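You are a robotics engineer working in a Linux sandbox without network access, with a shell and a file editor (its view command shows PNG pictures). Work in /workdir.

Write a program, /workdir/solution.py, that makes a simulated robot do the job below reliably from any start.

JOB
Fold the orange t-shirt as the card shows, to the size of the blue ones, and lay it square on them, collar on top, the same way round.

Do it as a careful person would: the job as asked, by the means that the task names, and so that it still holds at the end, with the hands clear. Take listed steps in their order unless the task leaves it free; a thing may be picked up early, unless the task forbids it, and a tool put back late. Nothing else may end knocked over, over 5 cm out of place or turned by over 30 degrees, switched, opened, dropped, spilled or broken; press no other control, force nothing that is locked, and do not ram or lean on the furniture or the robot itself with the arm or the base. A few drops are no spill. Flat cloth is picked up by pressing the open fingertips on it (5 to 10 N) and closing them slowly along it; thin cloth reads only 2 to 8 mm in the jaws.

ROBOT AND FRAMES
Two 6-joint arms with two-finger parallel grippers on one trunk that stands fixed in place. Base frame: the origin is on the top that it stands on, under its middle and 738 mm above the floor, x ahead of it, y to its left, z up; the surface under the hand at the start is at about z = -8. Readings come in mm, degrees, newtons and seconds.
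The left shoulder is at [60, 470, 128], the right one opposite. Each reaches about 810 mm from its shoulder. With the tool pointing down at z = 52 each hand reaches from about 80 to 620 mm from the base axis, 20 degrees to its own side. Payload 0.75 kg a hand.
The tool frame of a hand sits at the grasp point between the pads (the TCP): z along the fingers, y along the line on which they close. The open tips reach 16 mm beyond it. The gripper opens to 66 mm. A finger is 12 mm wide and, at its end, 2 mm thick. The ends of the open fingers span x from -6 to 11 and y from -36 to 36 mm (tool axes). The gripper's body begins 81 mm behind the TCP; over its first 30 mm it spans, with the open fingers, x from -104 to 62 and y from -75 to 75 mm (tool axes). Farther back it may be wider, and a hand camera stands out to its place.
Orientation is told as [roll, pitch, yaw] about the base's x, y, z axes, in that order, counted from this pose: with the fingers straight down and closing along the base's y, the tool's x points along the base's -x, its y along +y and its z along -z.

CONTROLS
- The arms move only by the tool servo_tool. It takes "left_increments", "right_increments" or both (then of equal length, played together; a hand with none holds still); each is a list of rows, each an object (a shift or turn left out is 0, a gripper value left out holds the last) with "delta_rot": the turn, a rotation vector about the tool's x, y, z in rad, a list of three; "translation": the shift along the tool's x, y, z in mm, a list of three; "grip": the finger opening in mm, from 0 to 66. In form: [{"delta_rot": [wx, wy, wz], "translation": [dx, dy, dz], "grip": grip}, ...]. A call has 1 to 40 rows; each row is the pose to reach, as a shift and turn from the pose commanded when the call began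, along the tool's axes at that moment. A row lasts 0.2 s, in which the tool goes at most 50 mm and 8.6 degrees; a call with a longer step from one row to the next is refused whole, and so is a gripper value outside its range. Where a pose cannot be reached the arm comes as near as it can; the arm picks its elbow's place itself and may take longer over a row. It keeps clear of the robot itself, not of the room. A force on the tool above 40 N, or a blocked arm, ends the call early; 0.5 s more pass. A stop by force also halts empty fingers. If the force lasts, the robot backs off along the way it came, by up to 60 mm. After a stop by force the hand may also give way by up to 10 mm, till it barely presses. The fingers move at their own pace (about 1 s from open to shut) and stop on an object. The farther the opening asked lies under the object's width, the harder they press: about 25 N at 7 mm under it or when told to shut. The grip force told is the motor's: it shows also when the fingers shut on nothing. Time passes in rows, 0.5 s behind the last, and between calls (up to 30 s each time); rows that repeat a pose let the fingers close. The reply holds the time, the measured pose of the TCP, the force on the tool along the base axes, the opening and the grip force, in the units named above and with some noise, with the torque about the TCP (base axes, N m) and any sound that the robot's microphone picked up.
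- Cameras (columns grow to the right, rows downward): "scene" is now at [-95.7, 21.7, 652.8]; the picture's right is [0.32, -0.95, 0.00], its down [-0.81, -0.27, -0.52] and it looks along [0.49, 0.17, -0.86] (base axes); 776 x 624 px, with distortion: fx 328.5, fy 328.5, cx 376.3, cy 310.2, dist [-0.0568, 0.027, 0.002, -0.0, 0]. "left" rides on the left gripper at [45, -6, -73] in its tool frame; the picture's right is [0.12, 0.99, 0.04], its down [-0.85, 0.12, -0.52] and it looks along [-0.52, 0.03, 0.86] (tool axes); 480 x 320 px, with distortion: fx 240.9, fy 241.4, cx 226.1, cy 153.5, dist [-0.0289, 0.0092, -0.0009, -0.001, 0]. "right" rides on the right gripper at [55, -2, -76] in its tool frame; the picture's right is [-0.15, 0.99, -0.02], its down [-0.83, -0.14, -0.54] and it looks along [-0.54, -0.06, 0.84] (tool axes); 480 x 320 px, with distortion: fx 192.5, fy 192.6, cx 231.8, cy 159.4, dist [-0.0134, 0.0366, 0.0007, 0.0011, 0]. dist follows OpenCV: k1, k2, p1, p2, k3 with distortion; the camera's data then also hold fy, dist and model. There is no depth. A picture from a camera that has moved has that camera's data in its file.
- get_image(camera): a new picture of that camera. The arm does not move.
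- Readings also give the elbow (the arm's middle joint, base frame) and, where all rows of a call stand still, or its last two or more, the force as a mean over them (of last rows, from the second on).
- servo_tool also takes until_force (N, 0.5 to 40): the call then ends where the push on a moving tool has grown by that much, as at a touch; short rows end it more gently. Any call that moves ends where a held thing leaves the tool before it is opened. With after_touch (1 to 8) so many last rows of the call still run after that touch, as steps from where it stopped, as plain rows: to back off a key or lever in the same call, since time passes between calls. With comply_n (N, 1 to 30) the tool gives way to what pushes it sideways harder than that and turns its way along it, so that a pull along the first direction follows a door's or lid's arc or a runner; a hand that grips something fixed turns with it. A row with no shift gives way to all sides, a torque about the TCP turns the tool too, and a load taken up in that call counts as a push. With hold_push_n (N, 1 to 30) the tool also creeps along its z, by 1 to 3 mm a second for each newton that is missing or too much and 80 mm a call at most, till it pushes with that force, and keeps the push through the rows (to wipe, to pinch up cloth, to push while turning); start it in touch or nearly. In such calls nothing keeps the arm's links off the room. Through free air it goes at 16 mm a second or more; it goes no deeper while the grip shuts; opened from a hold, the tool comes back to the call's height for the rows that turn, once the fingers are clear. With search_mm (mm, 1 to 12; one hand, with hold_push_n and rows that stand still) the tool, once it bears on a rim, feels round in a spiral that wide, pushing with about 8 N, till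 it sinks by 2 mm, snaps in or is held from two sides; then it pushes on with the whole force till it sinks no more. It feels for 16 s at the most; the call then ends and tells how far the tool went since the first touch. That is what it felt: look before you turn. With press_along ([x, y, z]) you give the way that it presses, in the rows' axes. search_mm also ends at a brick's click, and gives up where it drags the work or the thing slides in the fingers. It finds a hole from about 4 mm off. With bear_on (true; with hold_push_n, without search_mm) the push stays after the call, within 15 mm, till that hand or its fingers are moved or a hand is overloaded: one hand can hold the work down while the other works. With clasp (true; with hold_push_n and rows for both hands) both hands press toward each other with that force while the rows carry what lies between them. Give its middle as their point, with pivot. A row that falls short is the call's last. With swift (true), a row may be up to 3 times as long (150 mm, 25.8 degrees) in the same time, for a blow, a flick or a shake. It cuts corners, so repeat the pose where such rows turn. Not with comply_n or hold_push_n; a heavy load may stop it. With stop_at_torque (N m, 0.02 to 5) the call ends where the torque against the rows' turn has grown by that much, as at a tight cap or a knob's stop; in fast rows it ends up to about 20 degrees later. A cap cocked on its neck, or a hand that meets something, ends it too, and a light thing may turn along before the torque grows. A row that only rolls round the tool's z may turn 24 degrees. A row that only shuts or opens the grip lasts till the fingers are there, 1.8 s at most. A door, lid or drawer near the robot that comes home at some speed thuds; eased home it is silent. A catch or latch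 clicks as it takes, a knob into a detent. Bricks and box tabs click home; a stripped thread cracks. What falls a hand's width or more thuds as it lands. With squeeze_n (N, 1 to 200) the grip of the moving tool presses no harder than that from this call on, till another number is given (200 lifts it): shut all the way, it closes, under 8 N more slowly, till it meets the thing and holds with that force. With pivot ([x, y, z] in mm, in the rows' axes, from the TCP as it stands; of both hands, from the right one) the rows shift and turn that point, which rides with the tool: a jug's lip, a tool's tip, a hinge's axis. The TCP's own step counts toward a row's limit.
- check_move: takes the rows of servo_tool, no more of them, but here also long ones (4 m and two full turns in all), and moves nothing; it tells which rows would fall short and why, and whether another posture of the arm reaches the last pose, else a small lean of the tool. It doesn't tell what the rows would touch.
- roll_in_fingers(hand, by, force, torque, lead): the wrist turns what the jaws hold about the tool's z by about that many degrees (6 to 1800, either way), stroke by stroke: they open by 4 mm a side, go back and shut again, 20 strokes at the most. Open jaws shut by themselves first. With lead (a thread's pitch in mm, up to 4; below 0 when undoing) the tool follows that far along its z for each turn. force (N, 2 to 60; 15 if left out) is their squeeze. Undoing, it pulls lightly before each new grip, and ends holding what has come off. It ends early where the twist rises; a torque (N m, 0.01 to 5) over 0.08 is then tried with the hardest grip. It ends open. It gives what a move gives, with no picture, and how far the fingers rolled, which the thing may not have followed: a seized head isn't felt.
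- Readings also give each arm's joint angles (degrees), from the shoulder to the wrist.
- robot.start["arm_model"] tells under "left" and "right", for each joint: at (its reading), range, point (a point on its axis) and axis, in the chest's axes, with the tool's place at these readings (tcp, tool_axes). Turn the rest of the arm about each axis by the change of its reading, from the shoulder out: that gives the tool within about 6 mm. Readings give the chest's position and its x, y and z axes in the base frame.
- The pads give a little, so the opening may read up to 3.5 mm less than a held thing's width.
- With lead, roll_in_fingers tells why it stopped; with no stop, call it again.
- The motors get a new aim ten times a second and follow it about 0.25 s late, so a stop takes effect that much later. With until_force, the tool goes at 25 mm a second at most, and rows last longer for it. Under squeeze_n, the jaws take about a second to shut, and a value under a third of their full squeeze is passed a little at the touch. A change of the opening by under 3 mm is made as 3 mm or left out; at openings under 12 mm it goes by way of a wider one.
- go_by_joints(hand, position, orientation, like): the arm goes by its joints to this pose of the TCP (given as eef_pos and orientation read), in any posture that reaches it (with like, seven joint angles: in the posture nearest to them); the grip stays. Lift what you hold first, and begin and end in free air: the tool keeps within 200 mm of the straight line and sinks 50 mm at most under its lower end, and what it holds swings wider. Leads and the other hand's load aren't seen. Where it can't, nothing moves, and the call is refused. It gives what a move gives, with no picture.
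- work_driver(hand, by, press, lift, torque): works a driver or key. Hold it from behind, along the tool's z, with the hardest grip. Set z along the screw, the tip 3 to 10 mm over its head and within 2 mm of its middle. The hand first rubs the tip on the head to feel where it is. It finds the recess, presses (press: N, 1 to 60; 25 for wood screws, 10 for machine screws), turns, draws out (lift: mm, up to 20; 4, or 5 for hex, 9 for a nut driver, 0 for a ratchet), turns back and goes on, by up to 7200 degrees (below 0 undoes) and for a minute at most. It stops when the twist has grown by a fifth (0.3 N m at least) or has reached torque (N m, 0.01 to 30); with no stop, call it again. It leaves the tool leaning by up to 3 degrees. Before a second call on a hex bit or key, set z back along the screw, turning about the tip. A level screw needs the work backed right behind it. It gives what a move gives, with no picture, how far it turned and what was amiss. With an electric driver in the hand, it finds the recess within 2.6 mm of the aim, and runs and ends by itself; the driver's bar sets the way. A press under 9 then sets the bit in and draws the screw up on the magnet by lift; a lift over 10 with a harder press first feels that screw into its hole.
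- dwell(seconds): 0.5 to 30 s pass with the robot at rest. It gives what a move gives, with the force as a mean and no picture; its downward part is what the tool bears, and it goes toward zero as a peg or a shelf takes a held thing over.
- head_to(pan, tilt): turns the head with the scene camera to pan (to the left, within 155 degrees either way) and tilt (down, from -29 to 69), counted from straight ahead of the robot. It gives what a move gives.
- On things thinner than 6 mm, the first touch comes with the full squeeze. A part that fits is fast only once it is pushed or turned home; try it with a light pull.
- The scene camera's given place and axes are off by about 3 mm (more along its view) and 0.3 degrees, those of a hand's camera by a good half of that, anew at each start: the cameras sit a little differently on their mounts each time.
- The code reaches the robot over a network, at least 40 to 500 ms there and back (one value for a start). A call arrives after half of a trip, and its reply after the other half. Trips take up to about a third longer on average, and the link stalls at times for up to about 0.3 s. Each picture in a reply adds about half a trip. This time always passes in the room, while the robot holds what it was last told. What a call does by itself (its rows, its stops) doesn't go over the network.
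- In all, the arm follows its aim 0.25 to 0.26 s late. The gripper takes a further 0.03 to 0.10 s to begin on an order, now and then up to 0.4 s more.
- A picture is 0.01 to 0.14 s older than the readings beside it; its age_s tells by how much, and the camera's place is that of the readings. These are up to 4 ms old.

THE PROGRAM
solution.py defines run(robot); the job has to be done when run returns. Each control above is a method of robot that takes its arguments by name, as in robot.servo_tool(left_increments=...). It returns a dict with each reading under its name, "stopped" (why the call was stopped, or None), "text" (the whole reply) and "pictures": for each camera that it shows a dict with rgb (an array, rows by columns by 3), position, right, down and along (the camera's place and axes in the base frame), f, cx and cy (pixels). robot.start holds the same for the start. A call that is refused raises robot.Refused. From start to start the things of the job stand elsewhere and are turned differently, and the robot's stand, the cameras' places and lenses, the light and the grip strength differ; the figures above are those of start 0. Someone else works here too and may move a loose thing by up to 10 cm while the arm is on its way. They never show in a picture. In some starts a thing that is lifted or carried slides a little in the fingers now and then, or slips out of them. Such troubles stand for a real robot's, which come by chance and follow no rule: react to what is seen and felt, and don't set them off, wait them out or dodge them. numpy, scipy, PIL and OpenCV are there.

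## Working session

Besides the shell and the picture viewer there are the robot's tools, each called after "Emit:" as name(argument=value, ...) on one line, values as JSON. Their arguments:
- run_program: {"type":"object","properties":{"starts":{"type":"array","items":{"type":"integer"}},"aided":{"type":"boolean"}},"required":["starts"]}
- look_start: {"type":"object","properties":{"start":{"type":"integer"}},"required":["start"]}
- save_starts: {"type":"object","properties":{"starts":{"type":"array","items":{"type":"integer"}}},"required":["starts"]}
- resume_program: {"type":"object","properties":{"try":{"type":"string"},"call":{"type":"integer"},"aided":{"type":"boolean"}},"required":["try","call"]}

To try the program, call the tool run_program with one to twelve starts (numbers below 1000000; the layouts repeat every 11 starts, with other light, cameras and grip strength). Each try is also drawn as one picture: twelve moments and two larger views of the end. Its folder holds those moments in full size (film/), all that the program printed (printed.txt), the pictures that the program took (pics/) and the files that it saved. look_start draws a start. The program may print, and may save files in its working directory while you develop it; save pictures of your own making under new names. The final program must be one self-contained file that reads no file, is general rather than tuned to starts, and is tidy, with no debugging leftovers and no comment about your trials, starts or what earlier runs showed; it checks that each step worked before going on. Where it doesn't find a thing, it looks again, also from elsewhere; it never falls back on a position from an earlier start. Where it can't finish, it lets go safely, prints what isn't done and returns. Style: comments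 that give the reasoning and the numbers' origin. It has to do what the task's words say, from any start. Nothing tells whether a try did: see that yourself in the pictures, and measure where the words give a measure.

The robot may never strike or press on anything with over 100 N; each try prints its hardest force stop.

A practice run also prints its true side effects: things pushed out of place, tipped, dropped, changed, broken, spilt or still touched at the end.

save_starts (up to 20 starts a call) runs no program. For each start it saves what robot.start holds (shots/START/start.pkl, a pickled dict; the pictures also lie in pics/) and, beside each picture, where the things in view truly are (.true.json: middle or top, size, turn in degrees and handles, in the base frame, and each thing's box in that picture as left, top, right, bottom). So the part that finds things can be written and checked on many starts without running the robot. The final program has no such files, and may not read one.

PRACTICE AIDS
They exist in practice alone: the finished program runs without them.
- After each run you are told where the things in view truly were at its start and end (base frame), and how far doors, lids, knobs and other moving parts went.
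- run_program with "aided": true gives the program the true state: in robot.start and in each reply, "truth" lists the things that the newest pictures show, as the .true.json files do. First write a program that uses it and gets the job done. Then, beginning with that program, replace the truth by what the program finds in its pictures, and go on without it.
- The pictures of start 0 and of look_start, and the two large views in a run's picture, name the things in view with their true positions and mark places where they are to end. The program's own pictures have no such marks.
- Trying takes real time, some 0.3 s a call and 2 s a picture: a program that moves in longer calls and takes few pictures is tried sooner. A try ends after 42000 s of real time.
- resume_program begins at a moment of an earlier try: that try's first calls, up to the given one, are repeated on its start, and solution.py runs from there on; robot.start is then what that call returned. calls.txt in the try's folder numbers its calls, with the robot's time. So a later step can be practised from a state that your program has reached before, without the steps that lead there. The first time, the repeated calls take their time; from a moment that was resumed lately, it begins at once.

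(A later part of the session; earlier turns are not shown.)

View /workdir/pics/a.png

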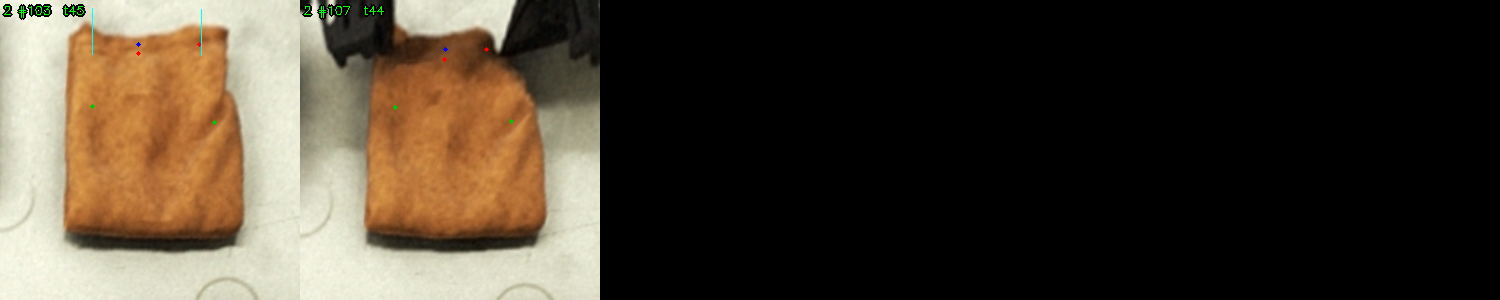

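```bash
cd /workdir && wc -l src/*.py && cat src/10_geometry.py src/20_arms.py
```

```text
   66 src/10_geometry.py
  233 src/20_arms.py
  273 src/30_vision.py
  280 src/40_handling.py
  154 src/45_pushing.py
  175 src/50_spreading.py
  107 src/60_folding.py
   74 src/70_stacking.py
 1362 total
import itertools
from collections import namedtuple
from contextlib import suppress

import cv2
import numpy as np
from scipy import ndimage
from scipy.spatial import cKDTree
from scipy.spatial.transform import Rotation

# ---------------------------------------------------------------------------
# Geometry.  Lengths are in mm and angles in degrees, in the base frame.
# ---------------------------------------------------------------------------


def unit(v):
    v = np.asarray(v, float)
    return v / max(np.linalg.norm(v), 1e-9)


def dist(a, b):
    return np.linalg.norm(np.asarray(a, float) - b, axis=-1)


def heading(v):
    return np.degrees(np.arctan2(v[1], v[0]))


def toward(angle):
    return np.array([np.cos(np.radians(angle)), np.sin(np.radians(angle))])


def left_of(v):
    return np.array([-v[1], v[0]], float)


def wrap(angle, period=360):
    return (angle + period / 2) % period - period / 2


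def at(xy, z):
    return np.array([xy[0], xy[1], z], float)


class Frame:
    """Level axes of a shirt: u runs along its middle toward the collar, v to the left of that."""

    def __init__(self, origin, along):
        self.origin, self.along = np.asarray(origin, float), unit(along)
        self.across = left_of(self.along)

    def place(self, u, v):
        return self.origin + u * self.along + v * self.across

    def local(self, points):
        return (points - self.origin) @ self.along, (points - self.origin) @ self.across


class Trouble(Exception):
    """A step did not work; the caller lets go, looks again and goes on from what it sees."""


class Slip(Trouble):
    """The robot stopped because cloth left the fingers."""


# ---------------------------------------------------------------------------
# The arms.  A hand's aim is [x, y, z, yaw, lean x, lean y, opening]: the point
# between the fingertips, the turn about the vertical, and the way and angle in
# which the fingers point off the vertical.
# ---------------------------------------------------------------------------

HANDS = ("left", "right")
SIDE = {"left": 1, "right": -1}
OTHER = {"left": "right", "right": "left"}
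SHOULDER = {hand: np.array([60.0, 470.0 * SIDE[hand], 128.0]) for hand in HANDS}
UPPER_ARM, FOREARM, WRIST = 305.9, 300.0, 200.0    # distances of the joint points in arm_model
TIP = 16.0                                         # the fingertips reach this far beyond the TCP
DOWN = np.diag([-1.0, 1.0, -1.0])                  # the tool's axes at orientation [0, 0, 0]
MARGIN = 20.0                                      # the robot itself keeps about 15 mm between its parts
MAST_RADIUS = 30.0                                 # the trunk, as the scene camera shows it
# Balls (x, y, z in tool axes from the TCP, radius) that cover fingers, rail, cameras and wrist.
HAND_BALLS = np.array([[0, -25, -10, 14], [0, 25, -10, 14], [0, -35, -55, 20], [0, 35, -55, 20],
                       [0, -52, -105, 30], [0, 0, -105, 32], [0, 52, -105, 30], [50, 0, -78, 20],
                       [-45, 0, -115, 30], [-78, 0, -110, 32], [0, 0, -150, 40], [0, 0, -200, 40]], float)


def tool_turn(aim):
    return Rotation.from_rotvec([aim[5], -aim[4], 0.0], degrees=True) * Rotation.from_euler("z", aim[3], degrees=True)


def aim_of(tip, turn, yaw, opening):
    """The aim with this turn of the tool; of its equal yaws, the one nearest to the given one."""
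    fingers = turn.apply([0.0, 0.0, -1.0])
    lean = unit(fingers[:2]) * np.degrees(np.arccos(np.clip(-fingers[2], -1, 1)))
    upright = Rotation.from_rotvec([-lean[1], lean[0], 0.0], degrees=True) * turn
    return np.array([*tip, yaw + wrap(heading(upright.apply([1.0, 0.0, 0.0])) - yaw), *lean, opening])


def pitched(aim, lean):
    """The aim turned as a whole about a level line through the fingertips."""
    return aim_of(aim[:3], Rotation.from_rotvec([lean[1], -lean[0], 0.0], degrees=True) * tool_turn(aim), aim[3], aim[6])


def tool_axes(aim):
    return tool_turn(aim).as_matrix() @ DOWN


def tool_pose(aim):
    axes = tool_axes(aim)
    return aim[:3] - TIP * axes[:, 2], axes


def outward(hand, point):
    """The level direction in which the arm points when its hand is at this point."""
    return unit(np.asarray(point, float)[:2] - SHOULDER[hand][:2])


def elbow(hand, aim):
    """Where the elbow is for this aim, or None if a joint would come within about 5 degrees of its end."""
    axes = tool_axes(aim)
    wrist = aim[:3] - (WRIST + TIP) * axes[:, 2] - SHOULDER[hand]
    out, span = np.hypot(wrist[0], wrist[1]), np.linalg.norm(wrist)
    # A nearly straight elbow shows its friction as a force of 25 N, so it is kept for when leaning does not suffice.
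    if not (out > 70 and 130 < span < min(560 + 1.3 * np.hypot(aim[4], aim[5]), UPPER_ARM + FOREARM - 11)):
        return None
    slope = np.arctan2(out, wrist[2]) - np.arccos((UPPER_ARM**2 + span**2 - FOREARM**2) / (2 * UPPER_ARM * span))
    joint = UPPER_ARM * at(np.sin(slope) * wrist[:2] / out, np.cos(slope))
    forearm = (wrist - joint) / FOREARM
    hinge = unit(np.cross(forearm, axes[:, 2]))
    bend, roll = np.degrees(np.arccos(np.clip([forearm @ axes[:, 2], hinge[:2] @ left_of(wrist[:2] / out)], -1, 1)))
    twist = heading([hinge @ axes[:, 1], np.cross(axes[:, 1], hinge) @ axes[:, 2]])
    twist += 360 * round((aim[3] - heading(wrist) - twist) / 360)    # the yaw counts whole turns too
    # A nearly straight wrist is avoided too: the forearm would have to spin there.
    if np.degrees(slope) < 78 and 14 < bend < 121 and roll < 80 and abs(twist) < 168:
        return SHOULDER[hand] + joint
    return None


def within_reach(hand, aim):
    """The aim with the least extra lean that the arm needs to get there, or None."""
    out = outward(hand, aim)
    for extra in sorted(range(-60, 100, 2), key=abs):
        leant = aim.copy()
        leant[4:6] += extra * out
        if elbow(hand, leant) is not None:
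            return leant
    return None


def balls(hand, aim):
    """Balls in the base frame that cover this hand and its forearm."""
    tcp, axes = tool_pose(aim)
    centres = tcp + HAND_BALLS[:, :3] @ axes.T
    forearm = np.linspace(centres[-1], elbow(hand, aim), 7)[1:]
    return np.vstack([np.column_stack([centres, HAND_BALLS[:, 3]]), np.column_stack([forearm, np.full(6, 35.0)])])


def gap(a, b):
    return (dist(a[:, None, :3], b[None, :, :3]) - a[:, None, 3] - b[None, :, 3]).min()


def mast_gap(a):
    return (np.hypot(a[:, 0], a[:, 1]) - a[:, 3]).min() - MAST_RADIUS


def give(hand, point):
    """mm by which the soft arm yields to 1 N from below; it grows with the square of the lever."""
    return dist(point[:2], SHOULDER[hand][:2]) ** 2 / 3.5e5


class Arms:
    """Moves both hands through absolute aims and keeps track of the commanded poses."""

    def __init__(self, robot):
        self.robot = robot
        self.reply = robot.start
        self.aim = {hand: self.measured(hand) for hand in HANDS}
        self.unsure = set(HANDS)    # hands whose commanded pose is known only as well as it is measured

    def opening(self, hand):
        return self.reply[hand + "_opening"]

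    def measured(self, hand):
        turn = Rotation.from_euler("xyz", self.reply[hand + "_orientation"], degrees=True)
        tip = np.array(self.reply[hand + "_eef_pos"]) + turn.apply([0.0, 0.0, -TIP])
        return aim_of(tip, turn, heading(outward(hand, tip)), np.clip(self.opening(hand), 0, 66))

    def jump(self, hand, aim):
        """Goes to an aim by the joints, which also makes the commanded pose exactly known."""
        tcp, axes = tool_pose(aim)
        angles = Rotation.from_matrix(axes @ DOWN).as_euler("xyz", degrees=True)
        self.reply = self.robot.go_by_joints(hand=hand, position=tcp.tolist(), orientation=angles.tolist())
        self.aim[hand][:6] = (self.measured(hand) if self.reply["stopped"] else aim)[:6]
        if not self.reply["stopped"]:
            self.unsure.discard(hand)

    def go(self, *legs, **options):
        """Plays legs one after the other.  A leg maps hands to aims and may give "step"
        (mm a row at most) and "rows" (so many at least); an empty leg waits for one row."""
        hands = [hand for hand in HANDS if any(hand in leg for leg in legs)]
        rows = [{hand: self.aim[hand] for hand in hands}]
        for leg in legs:
            rows += self._rows(rows[-1], leg, 3 if options.get("swift") else 1)
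        g = min(gap(*(balls(hand, within_reach(hand, row.get(hand, self.aim[hand]))) for hand in HANDS)) for row in rows[::2])  #DEV
        m = min(mast_gap(balls(hand, row[hand])) for row in rows[1:] for hand in row) if len(rows) > 1 and hands else 99  #DEV
        if g < 10 or m < 8: log('GAP', g, m)  #DEV
        for first in range(1, len(rows), 40):
            self._play(rows[first:first + 40], options)

    def can_follow(self, hand, aims):
        """Whether one hand can go on through these aims without a joint reaching its end or meeting the trunk."""
        rows = [{hand: self.aim[hand]}]
        try:
            for aim in aims:
                rows += self._rows(rows[-1], {hand: aim, "step": 25}, 1)
        except Trouble:
            return False
        return min(mast_gap(balls(hand, row[hand])) for row in rows[1:]) > MARGIN

    @staticmethod
    def _rows(start, leg, haste):
        def reach(hand, aim):
            leant = within_reach(hand, np.array(aim, float))
            if leant is None:
                raise Trouble(f"the {hand} hand cannot reach {np.round(aim[:3])}")
            return leant

        def stride(a, b):
            # A row may shift by 50 mm and turn by 8.6 degrees.
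            (p, r), (q, s) = tool_pose(a), tool_pose(b)
            turn = np.degrees(Rotation.from_matrix(r.T @ s).magnitude())
            return max(dist(p, q) / leg.get("step", 48 * haste), turn / (8.3 * haste))

        end = {hand: reach(hand, leg.get(hand, aim)) for hand, aim in start.items()}
        count = max(leg.get("rows", 1), *(int(np.ceil(stride(start[hand], end[hand]))) for hand in start))
        for count in (count + more for more in (0, 1, 2, 4, 7, 12, 20)):
            rows = [{hand: reach(hand, aim + (end[hand] - aim) * k / count) for hand, aim in start.items()}
                    for k in range(1, count + 1)]
            if all(stride(a[hand], b[hand]) <= 1 for a, b in zip([start] + rows, rows) for hand in start):
                return rows
        raise Trouble("there is no smooth way for the hands")

    def _play(self, rows, options):
        increments = {}
        for hand in rows[0]:
            origin, axes = tool_pose(self.aim[hand])
            increments[hand + "_increments"] = [
                {"translation": (axes.T @ (tool_pose(row[hand])[0] - origin)).tolist(),
                 "delta_rot": Rotation.from_matrix(axes.T @ tool_axes(row[hand])).as_rotvec().tolist(),
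                 "grip": float(np.clip(row[hand][6], 0, 66))} for row in rows]
        self.reply = self.robot.servo_tool(**increments, **options)
        for hand, aim in rows[-1].items():
            self.aim[hand] = aim.copy()
        if self.reply["stopped"] or "out of reach" in self.reply["text"]:
            # After a stop the robot takes the measured pose as the commanded one.
            for hand in HANDS:
                self.aim[hand][:6] = self.measured(hand)[:6]
                self.unsure.add(hand)
            why = self.reply["stopped"] or "an arm fell short of its aim"
            raise Slip(why) if "left the tool" in why else Trouble(why)


def changed(aim, to=None, by=(0, 0, 0), z=None, yaw=None, lean=None, grip=None):
    """A copy of an aim with some of its parts replaced."""
    aim = np.array(aim, float)
    if to is not None:
        aim[:len(to)] = to
    for where, value in ((2, z), (3, yaw), (slice(4, 6), lean), (6, grip)):
        if value is not None:
            aim[where] = value
    aim[:3] += by
    return aim


def postures(hand, point, closing, slack):
    """Ways to stand both fingertips level at a point, closing along a direction give or take
    slack degrees, as (cost, aim, balls), the best first.  Only a lean about the closing line
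    keeps the tips level; beyond 32 degrees the hand's camera or motor comes too near the table."""
    arm, found = heading(outward(hand, point)), []
    for off, flip in itertools.product(np.arange(-slack, slack + 1, 15), (90, -90)):
        yaw = arm + wrap(heading(closing) + off + flip - arm)
        for lean in range(-32, 33, 8):
            aim = np.array([*point, yaw, *(lean * toward(yaw)), 0.0])
            if abs(yaw - arm) < 125 and all(elbow(hand, changed(aim, by=[0, 0, dz])) is not None for dz in (-10, 15)):
                body = balls(hand, aim)
                if mast_gap(body) > MARGIN:
                    found.append((abs(off) + 0.6 * abs(lean) + 0.1 * abs(yaw - arm), aim, body))
    return sorted(found, key=lambda way: way[0])


def best_postures(ways):
    """Of each hand's postures, the aims of the cheapest pair in which the hands clear each other, or None."""
    for left, right in sorted(itertools.product(*ways), key=lambda pair: pair[0][0] + pair[1][0])[:4000]:
        if gap(left[2], right[2]) > MARGIN:
            return {"left": left[1], "right": right[1]}
    return None
```

```bash
cd /workdir && cat src/30_vision.py
```

```text
# ---------------------------------------------------------------------------
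# Seeing.  Pictures are redrawn as maps of a level plane, 1 mm a pixel, with x
# upward and y to the left.
# ---------------------------------------------------------------------------

MAP_X, MAP_Y = 660, 620        # the far and the left border of a map
MAP_SHAPE = (720, 1240)
PILE_HEIGHT = 40.0             # two folded shirts
# Half the outline of the open shirt as the scene camera shows it, as (u, v) from the middle of the hem:
# corner of the hem, armpit, the sleeve's two corners, shoulder, point and middle of the collar.
HALF_PATTERN = np.array([(0, 153), (250, 150), (247, 192), (335, 235), (392, 135), (428, 51), (419, 0)], float)


def project(picture, points):
    """The pixels at which a camera sees points of the base frame."""
    rays = np.asarray(points, float) - picture["position"]
    depth = np.maximum(rays @ picture["along"], 1.0)
    x, y = rays @ picture["right"] / depth, rays @ picture["down"] / depth
    k1, k2, p1, p2, k3 = picture["dist"]
    r2 = x * x + y * y
    radial = 1 + r2 * (k1 + r2 * (k2 + r2 * k3))
    return np.stack([picture["cx"] + picture["f"] * (x * radial + 2 * p1 * x * y + p2 * (r2 + 2 * x * x)),
                     picture["cy"] + picture["fy"] * (y * radial + 2 * p2 * x * y + p1 * (r2 + 2 * y * y))], -1)


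def plane_view(picture, corner, shape, z):
    """What a picture shows of the plane at height z, from its far left corner on; black outside the picture."""
    rows, columns = np.indices(shape)
    pixels = project(picture, np.stack([corner[0] - rows, corner[1] - columns, np.full(shape, z)], -1))
    pixels = pixels.astype(np.float32)
    rgb = cv2.remap(picture["rgb"].astype(np.float32), pixels[..., 0], pixels[..., 1], cv2.INTER_LINEAR)
    return cv2.GaussianBlur(rgb, (0, 0), 1)


def table_colour(rgb, share):
    """The colour of the brightest share of a view: the white table's, in this camera and light."""
    sample = rgb[::5, ::5].reshape(-1, 3).astype(np.float32)
    light = sample.sum(1)
    return np.maximum(np.median(sample[light >= np.quantile(light, 1 - share)], 0), 1)


def level_map(picture, z):
    """The scene camera's map of the plane at height z, with the colours scaled so that the table is (1, 1, 1)."""
    rgb = plane_view(picture, (MAP_X, MAP_Y), MAP_SHAPE, z)
    return rgb / table_colour(rgb[MAP_X - 520:MAP_X - 60, MAP_Y - 360:MAP_Y + 360], 0.4)


def places(mask):
    """Base-frame x and y of a mask's pixels."""
    return np.column_stack([MAP_X - rows, MAP_Y - columns]).astype(float)


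def value_at(image, points):
    points = np.asarray(points, float)
    rows = np.clip(np.round(MAP_X - points[..., 0]).astype(int), 0, MAP_SHAPE[0] - 1)
    columns = np.clip(np.round(MAP_Y - points[..., 1]).astype(int), 0, MAP_SHAPE[1] - 1)
    return image[rows, columns]


def disc(radius):
    return cv2.getStructuringElement(cv2.MORPH_ELLIPSE, (2 * radius + 1, 2 * radius + 1))


def largest(mask):
    """The largest patch of a mask, with its holes filled."""
    mask = cv2.morphologyEx(mask.astype(np.uint8), cv2.MORPH_OPEN, disc(2))
    count, labels, stats, _ = cv2.connectedComponentsWithStats(mask)
    if count < 2:
        return np.zeros(mask.shape, bool)
    return ndimage.binary_fill_holes(labels == 1 + stats[1:, cv2.CC_STAT_AREA].argmax())


def outline(mask):
    """Points 10 mm apart round a patch, and the heading of the outward normal at each."""
    contour = max(cv2.findContours(mask.astype(np.uint8), cv2.RETR_EXTERNAL, cv2.CHAIN_APPROX_NONE)[0], key=len)
    points = ndimage.gaussian_filter1d([MAP_X, MAP_Y] - contour[:, 0, ::-1].astype(float), 4, axis=0, mode="wrap")
    steps = np.roll(points, -1, 0) - points
    run = np.cumsum(np.linalg.norm(steps, axis=1))
    picks = np.searchsorted(run, np.arange(0, run[-1], 10))
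    return points[picks], heading(steps[picks].T) - 90


def is_orange(colours):
    # The cloth's blue is about a quarter of its red; the table's, also in the cloth's warm shadow, over 3/4.
    red, green, blue = np.moveaxis(colours, -1, 0)
    return (blue < 0.58 * red) & (green < 0.84 * red) & (red > 0.13)


def is_blue(colours):
    red, green, blue = np.moveaxis(colours, -1, 0)
    return (red < 0.75 * blue) & (green < 0.92 * blue) & (blue > 0.24)


class Shirt:
    """What one picture shows of the orange shirt, taken to lie at height z."""

    def __init__(self, picture, z):
        self.picture, self.z = picture, z
        self.colours = level_map(picture, z)
        self.orange = is_orange(self.colours)
        self.mask = largest(self.orange)
        self.points = places(self.mask)
        self.area = len(self.points)
        self.distance = cv2.distanceTransform((~self.mask).astype(np.uint8), cv2.DIST_L2, 5)

    def pointing(self, tip):
        """The direction in which the cloth ends at this point of its border."""
        return unit(tip - self.points[dist(self.points, tip) < 45].mean(0))

    def farthest(self, direction, near=None, radius=50):
        """The cloth's outermost point in a direction, if wanted among those that are near a place."""
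        away = np.zeros(self.area) if near is None else dist(self.points, near)
        points = self.points[away < away.min() + radius]
        reach = points @ unit(direction)
        return points[reach > reach.max() - 2].mean(0)

    def white_print(self):
        """The points of the white print on the front, about 5000 mm2 in all, that are in view.
        It is measured against the cloth round it, since both may hang in the shade."""
        red, green, blue = np.moveaxis(self.colours, -1, 0)
        cloth = np.median(self.colours[self.mask][::7], 0)
        return places(largest(self.mask & (blue > 2.2 * cloth[2]) & (green > 1.1 * cloth[1]) & (blue > 0.5 * red)))


def hand_camera_shift(picture, shirt, point, z):
    """By how much a hand's own camera sees the cloth round a point shifted against the scene camera's map;
    None if the two disagree.  The hand's camera shares the errors of its arm's readings, so they drop out."""
    half, search = 45, 24
    view = plane_view(picture, point + half, (2 * half + 1,) * 2, z) / table_colour(picture["rgb"], 0.1)
    cloth = is_orange(view)
    table = ~cloth & (view.mean(2) > 0.4)    # the black fingers count as neither
    weights = (cloth.astype(np.float32) - table) * np.exp(-((np.indices(cloth.shape) - half) ** 2).sum(0) / 1200)
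    steps = np.moveaxis(half + search - np.indices((2 * (half + search) + 1,) * 2), 0, -1)
    mapped = 2 * value_at(shirt.orange, point + steps).astype(np.float32) - 1
    agreement = cv2.matchTemplate(mapped, weights.astype(np.float32), cv2.TM_CCORR) / max(abs(weights).sum(), 1)
    shifts = np.moveaxis(np.indices(agreement.shape) - search, 0, -1)
    # Along a straight edge all shifts fit alike; the smallest is taken.
    best = np.unravel_index(np.argmax(agreement - (shifts**2).sum(2) / 6000), agreement.shape)
    return shifts[best].astype(float) if agreement[best] > 0.7 else None


def border(stations, values, low, high):
    """The greatest value in each 4 mm wide strip of stations between low and high."""
    count = max(1, int((high - low) // 4))
    inside = (stations >= low) & (stations < low + 4 * count - 1e-6)
    tops = np.full(count, values.min())
    np.maximum.at(tops, ((stations[inside] - low) // 4).astype(int), values[inside])
    return tops


class Oblong(Frame):
    """The rectangle that a folded shirt's edges follow; the origin is the middle of the edge opposite the collar."""

    def __init__(self, points, along, by_sides=True):
        super().__init__(points.mean(0), along)
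        for _ in range(3):
            u, v = self.local(points)
            left, right = (border(u, side * v, 0.65 * u.min(), 0.65 * u.max()) for side in (1, -1))
            bottom, top = (np.median(border(v, side * u, 0.7 * v.min(), 0.7 * v.max())) for side in (-1, 1))
            slope = np.polyfit(4 * np.arange(len(left)), (left - right) / 2, 1)[0] if by_sides else 0
            super().__init__(self.place((top - bottom) / 2, np.median(left - right) / 2),
                             self.along + slope * self.across)
        self.points, self.middle = points, self.origin
        self.resize(top + bottom, np.median(left + right))

    def resize(self, length, width):
        self.length, self.width = length, width
        self.origin = self.middle - length / 2 * self.along


def squared(mask, angle):
    """The oblong of a nearly square patch, turned as all four of its edges are, within 45 degrees of an angle."""
    mean = np.angle(np.exp(4j * np.radians(outline(mask)[1] - angle)).sum(), deg=True) / 4
    return Oblong(places(mask), toward(angle + mean), by_sides=False)


def pile_patch(picture, table, stacked):
    """What the pile covers of the map, bare or with the orange shirt on it.  The rounded edges of the top blue
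    shirt are widest about 26 mm above the table; under the orange one, mostly the lower blue one shows."""
    if not stacked:
        return largest(is_blue(level_map(picture, table + 26)))
    both = is_blue(level_map(picture, table + 20)) | is_orange(level_map(picture, table + PILE_HEIGHT + 14))
    return largest(cv2.morphologyEx(both.astype(np.uint8), cv2.MORPH_CLOSE, disc(12)))


def find_pile(picture, table):
    """The top blue shirt, or None."""
    mask = pile_patch(picture, table, False)
    points = places(mask)
    if len(points) < 25000:    # it covers about 37000 mm2
        return None
    box = cv2.boxPoints(cv2.minAreaRect(points.astype(np.float32)))
    along = unit(max(box[1] - box[0], box[2] - box[1], key=np.linalg.norm))
    # The collar is the only narrow dark band on it.
    light = cv2.GaussianBlur(level_map(picture, table + 26).sum(2), (0, 0), 2)
    shade = cv2.morphologyEx(light, cv2.MORPH_BLACKHAT, disc(14))
    shade[ndimage.distance_transform_edt(mask) < 14] = 0
    collar = places(shade >= np.sort(shade[mask])[-1000]).mean(0)
    return Oblong(points, along * np.sign((collar - points.mean(0)) @ along))


def find_stack(picture, table, angle):
    """The pile with the orange shirt on it, whose heading is about angle, or None."""
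    mask = pile_patch(picture, table, True)
    return squared(mask, angle) if mask.sum() > 25000 else None


class Spread(Frame):
    """The shirt lying open, hem toward the robot; the origin is the middle of the hem."""

    def __init__(self, shirt):
        body = Oblong(shirt.points[shirt.points[:, 0] < shirt.points[:, 0].min() + 240], [1, 0])
        u, v = body.local(shirt.points)
        # The collar's two points stand out from the line of the shoulders.  So may a pleat, hence the pull to the middle.
        top = np.maximum(border(v, u, -120, 120), 0.7 * u.max())
        peaks = np.minimum(np.subtract(*(ndimage.gaussian_filter1d(top, blur, mode="nearest") for blur in (1, 4))), 2.5)
        offsets = np.arange(-34, 35, 4)
        neck = offsets[np.argmax(peaks[8:26] + peaks[34:52] - (offsets / 14) ** 2)]
        self.width, self.length = body.width, np.median(top[22:38])
        super().__init__(body.origin, body.place(self.length, neck) - body.origin)
        v = self.local(shirt.points)[1]
        self.sleeve = min(v.max(), -v.min())    # how far the shorter sleeve reaches from the middle
        marks = [(8, 0), (8, 75), (10, 143), (80, 150), (160, 150), (240, 150), (320, 150), (380, 135), (405, 85)]
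        self.missing = value_at(shirt.distance, [self.place(u, side * v) for u, v in marks for side in (1, -1)]).max()


def pattern_scores():
    """How well an outline point with its normal speaks for a pose of the pattern, over a 4 mm, 5 degree grid.
    Cloth that lies folded or rumpled may fall short of the pattern, but it cannot reach beyond it."""
    inside = np.zeros((260, 260), np.uint8)
    corners = np.vstack([HALF_PATTERN, HALF_PATTERN[-2::-1] * [1, -1]]) - [216, 0]
    cv2.fillPoly(inside, [np.round(corners[:, ::-1] / 4 + 130).astype(np.int32)], 1)
    beyond = 4 * (ndimage.distance_transform_edt(1 - inside) - np.maximum(ndimage.distance_transform_edt(inside) - 1, 0))
    normals = heading(np.gradient(ndimage.gaussian_filter(beyond, 1.5)))
    aligned = np.exp(-(wrap(normals[..., None] - 5 * np.arange(72)) / 22) ** 2)
    near = np.exp(-(beyond / np.where(beyond < 0, 16, 9)) ** 2)
    penalty = np.clip((beyond - 6) / 12, 0, 4)
    penalty[138:176, 64:197] *= 0.2    # the sleeves may lie drawn out further
    return (near[..., None] * aligned - penalty[..., None]).astype(np.float32)


# Two corners of the cloth, the left one first as seen from outside their edge, and how far they miss the pattern's.
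Corners = namedtuple("Corners", "left right miss")


class Pattern(Frame):
    """The pose of the open shirt's outline that best fits the cloth, also where a part of it is folded over."""
    scores = pattern_scores()

    def __init__(self, shirt):
        (points, normals), middle = outline(shirt.mask), shirt.points.mean(0)
        shifts = np.array(list(itertools.product(range(-24, 25, 2), repeat=2)))
        fits = []
        for angle in range(0, 360, 5):
            cells = np.round(np.column_stack(Frame(middle, toward(angle)).local(points)) / 4).astype(int)
            cells = np.clip(cells + 130 + shifts[:, None], 0, 259)
            sums = self.scores[cells[..., 0], cells[..., 1], np.round((normals - angle) / 5).astype(int) % 72].sum(1)
            fits.append((sums.max(), angle, shifts[sums.argmax()]))
        self.score, angle, shift = max(fits)
        super().__init__(Frame(middle, toward(angle)).place(*(-4 * shift - [216, 0])), toward(angle))
        self.hem = self.corners(shirt, HALF_PATTERN[0], (-1, 1), 40)
        self.shoulders = self.corners(shirt, HALF_PATTERN[4], (1, 0.45), 18)
        white = shirt.white_print()    # it shows elsewhere than on the chest where a flap of a face-down shirt is turned up
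        self.face_up = len(white) > 300 and dist(white.mean(0), self.place(270, 0)) < 70

    def corners(self, shirt, point, out, radius):
        """The cloth's outermost points near a point of the pattern and near its mirror image."""
        aims = {side: self.place(point[0], side * point[1]) for side in (-out[0], out[0])}
        found = [shirt.farthest(out[0] * self.along + side * out[1] * self.across, aim, radius) for side, aim in aims.items()]
        return Corners(*found, value_at(shirt.distance, list(aims.values())).max())
```

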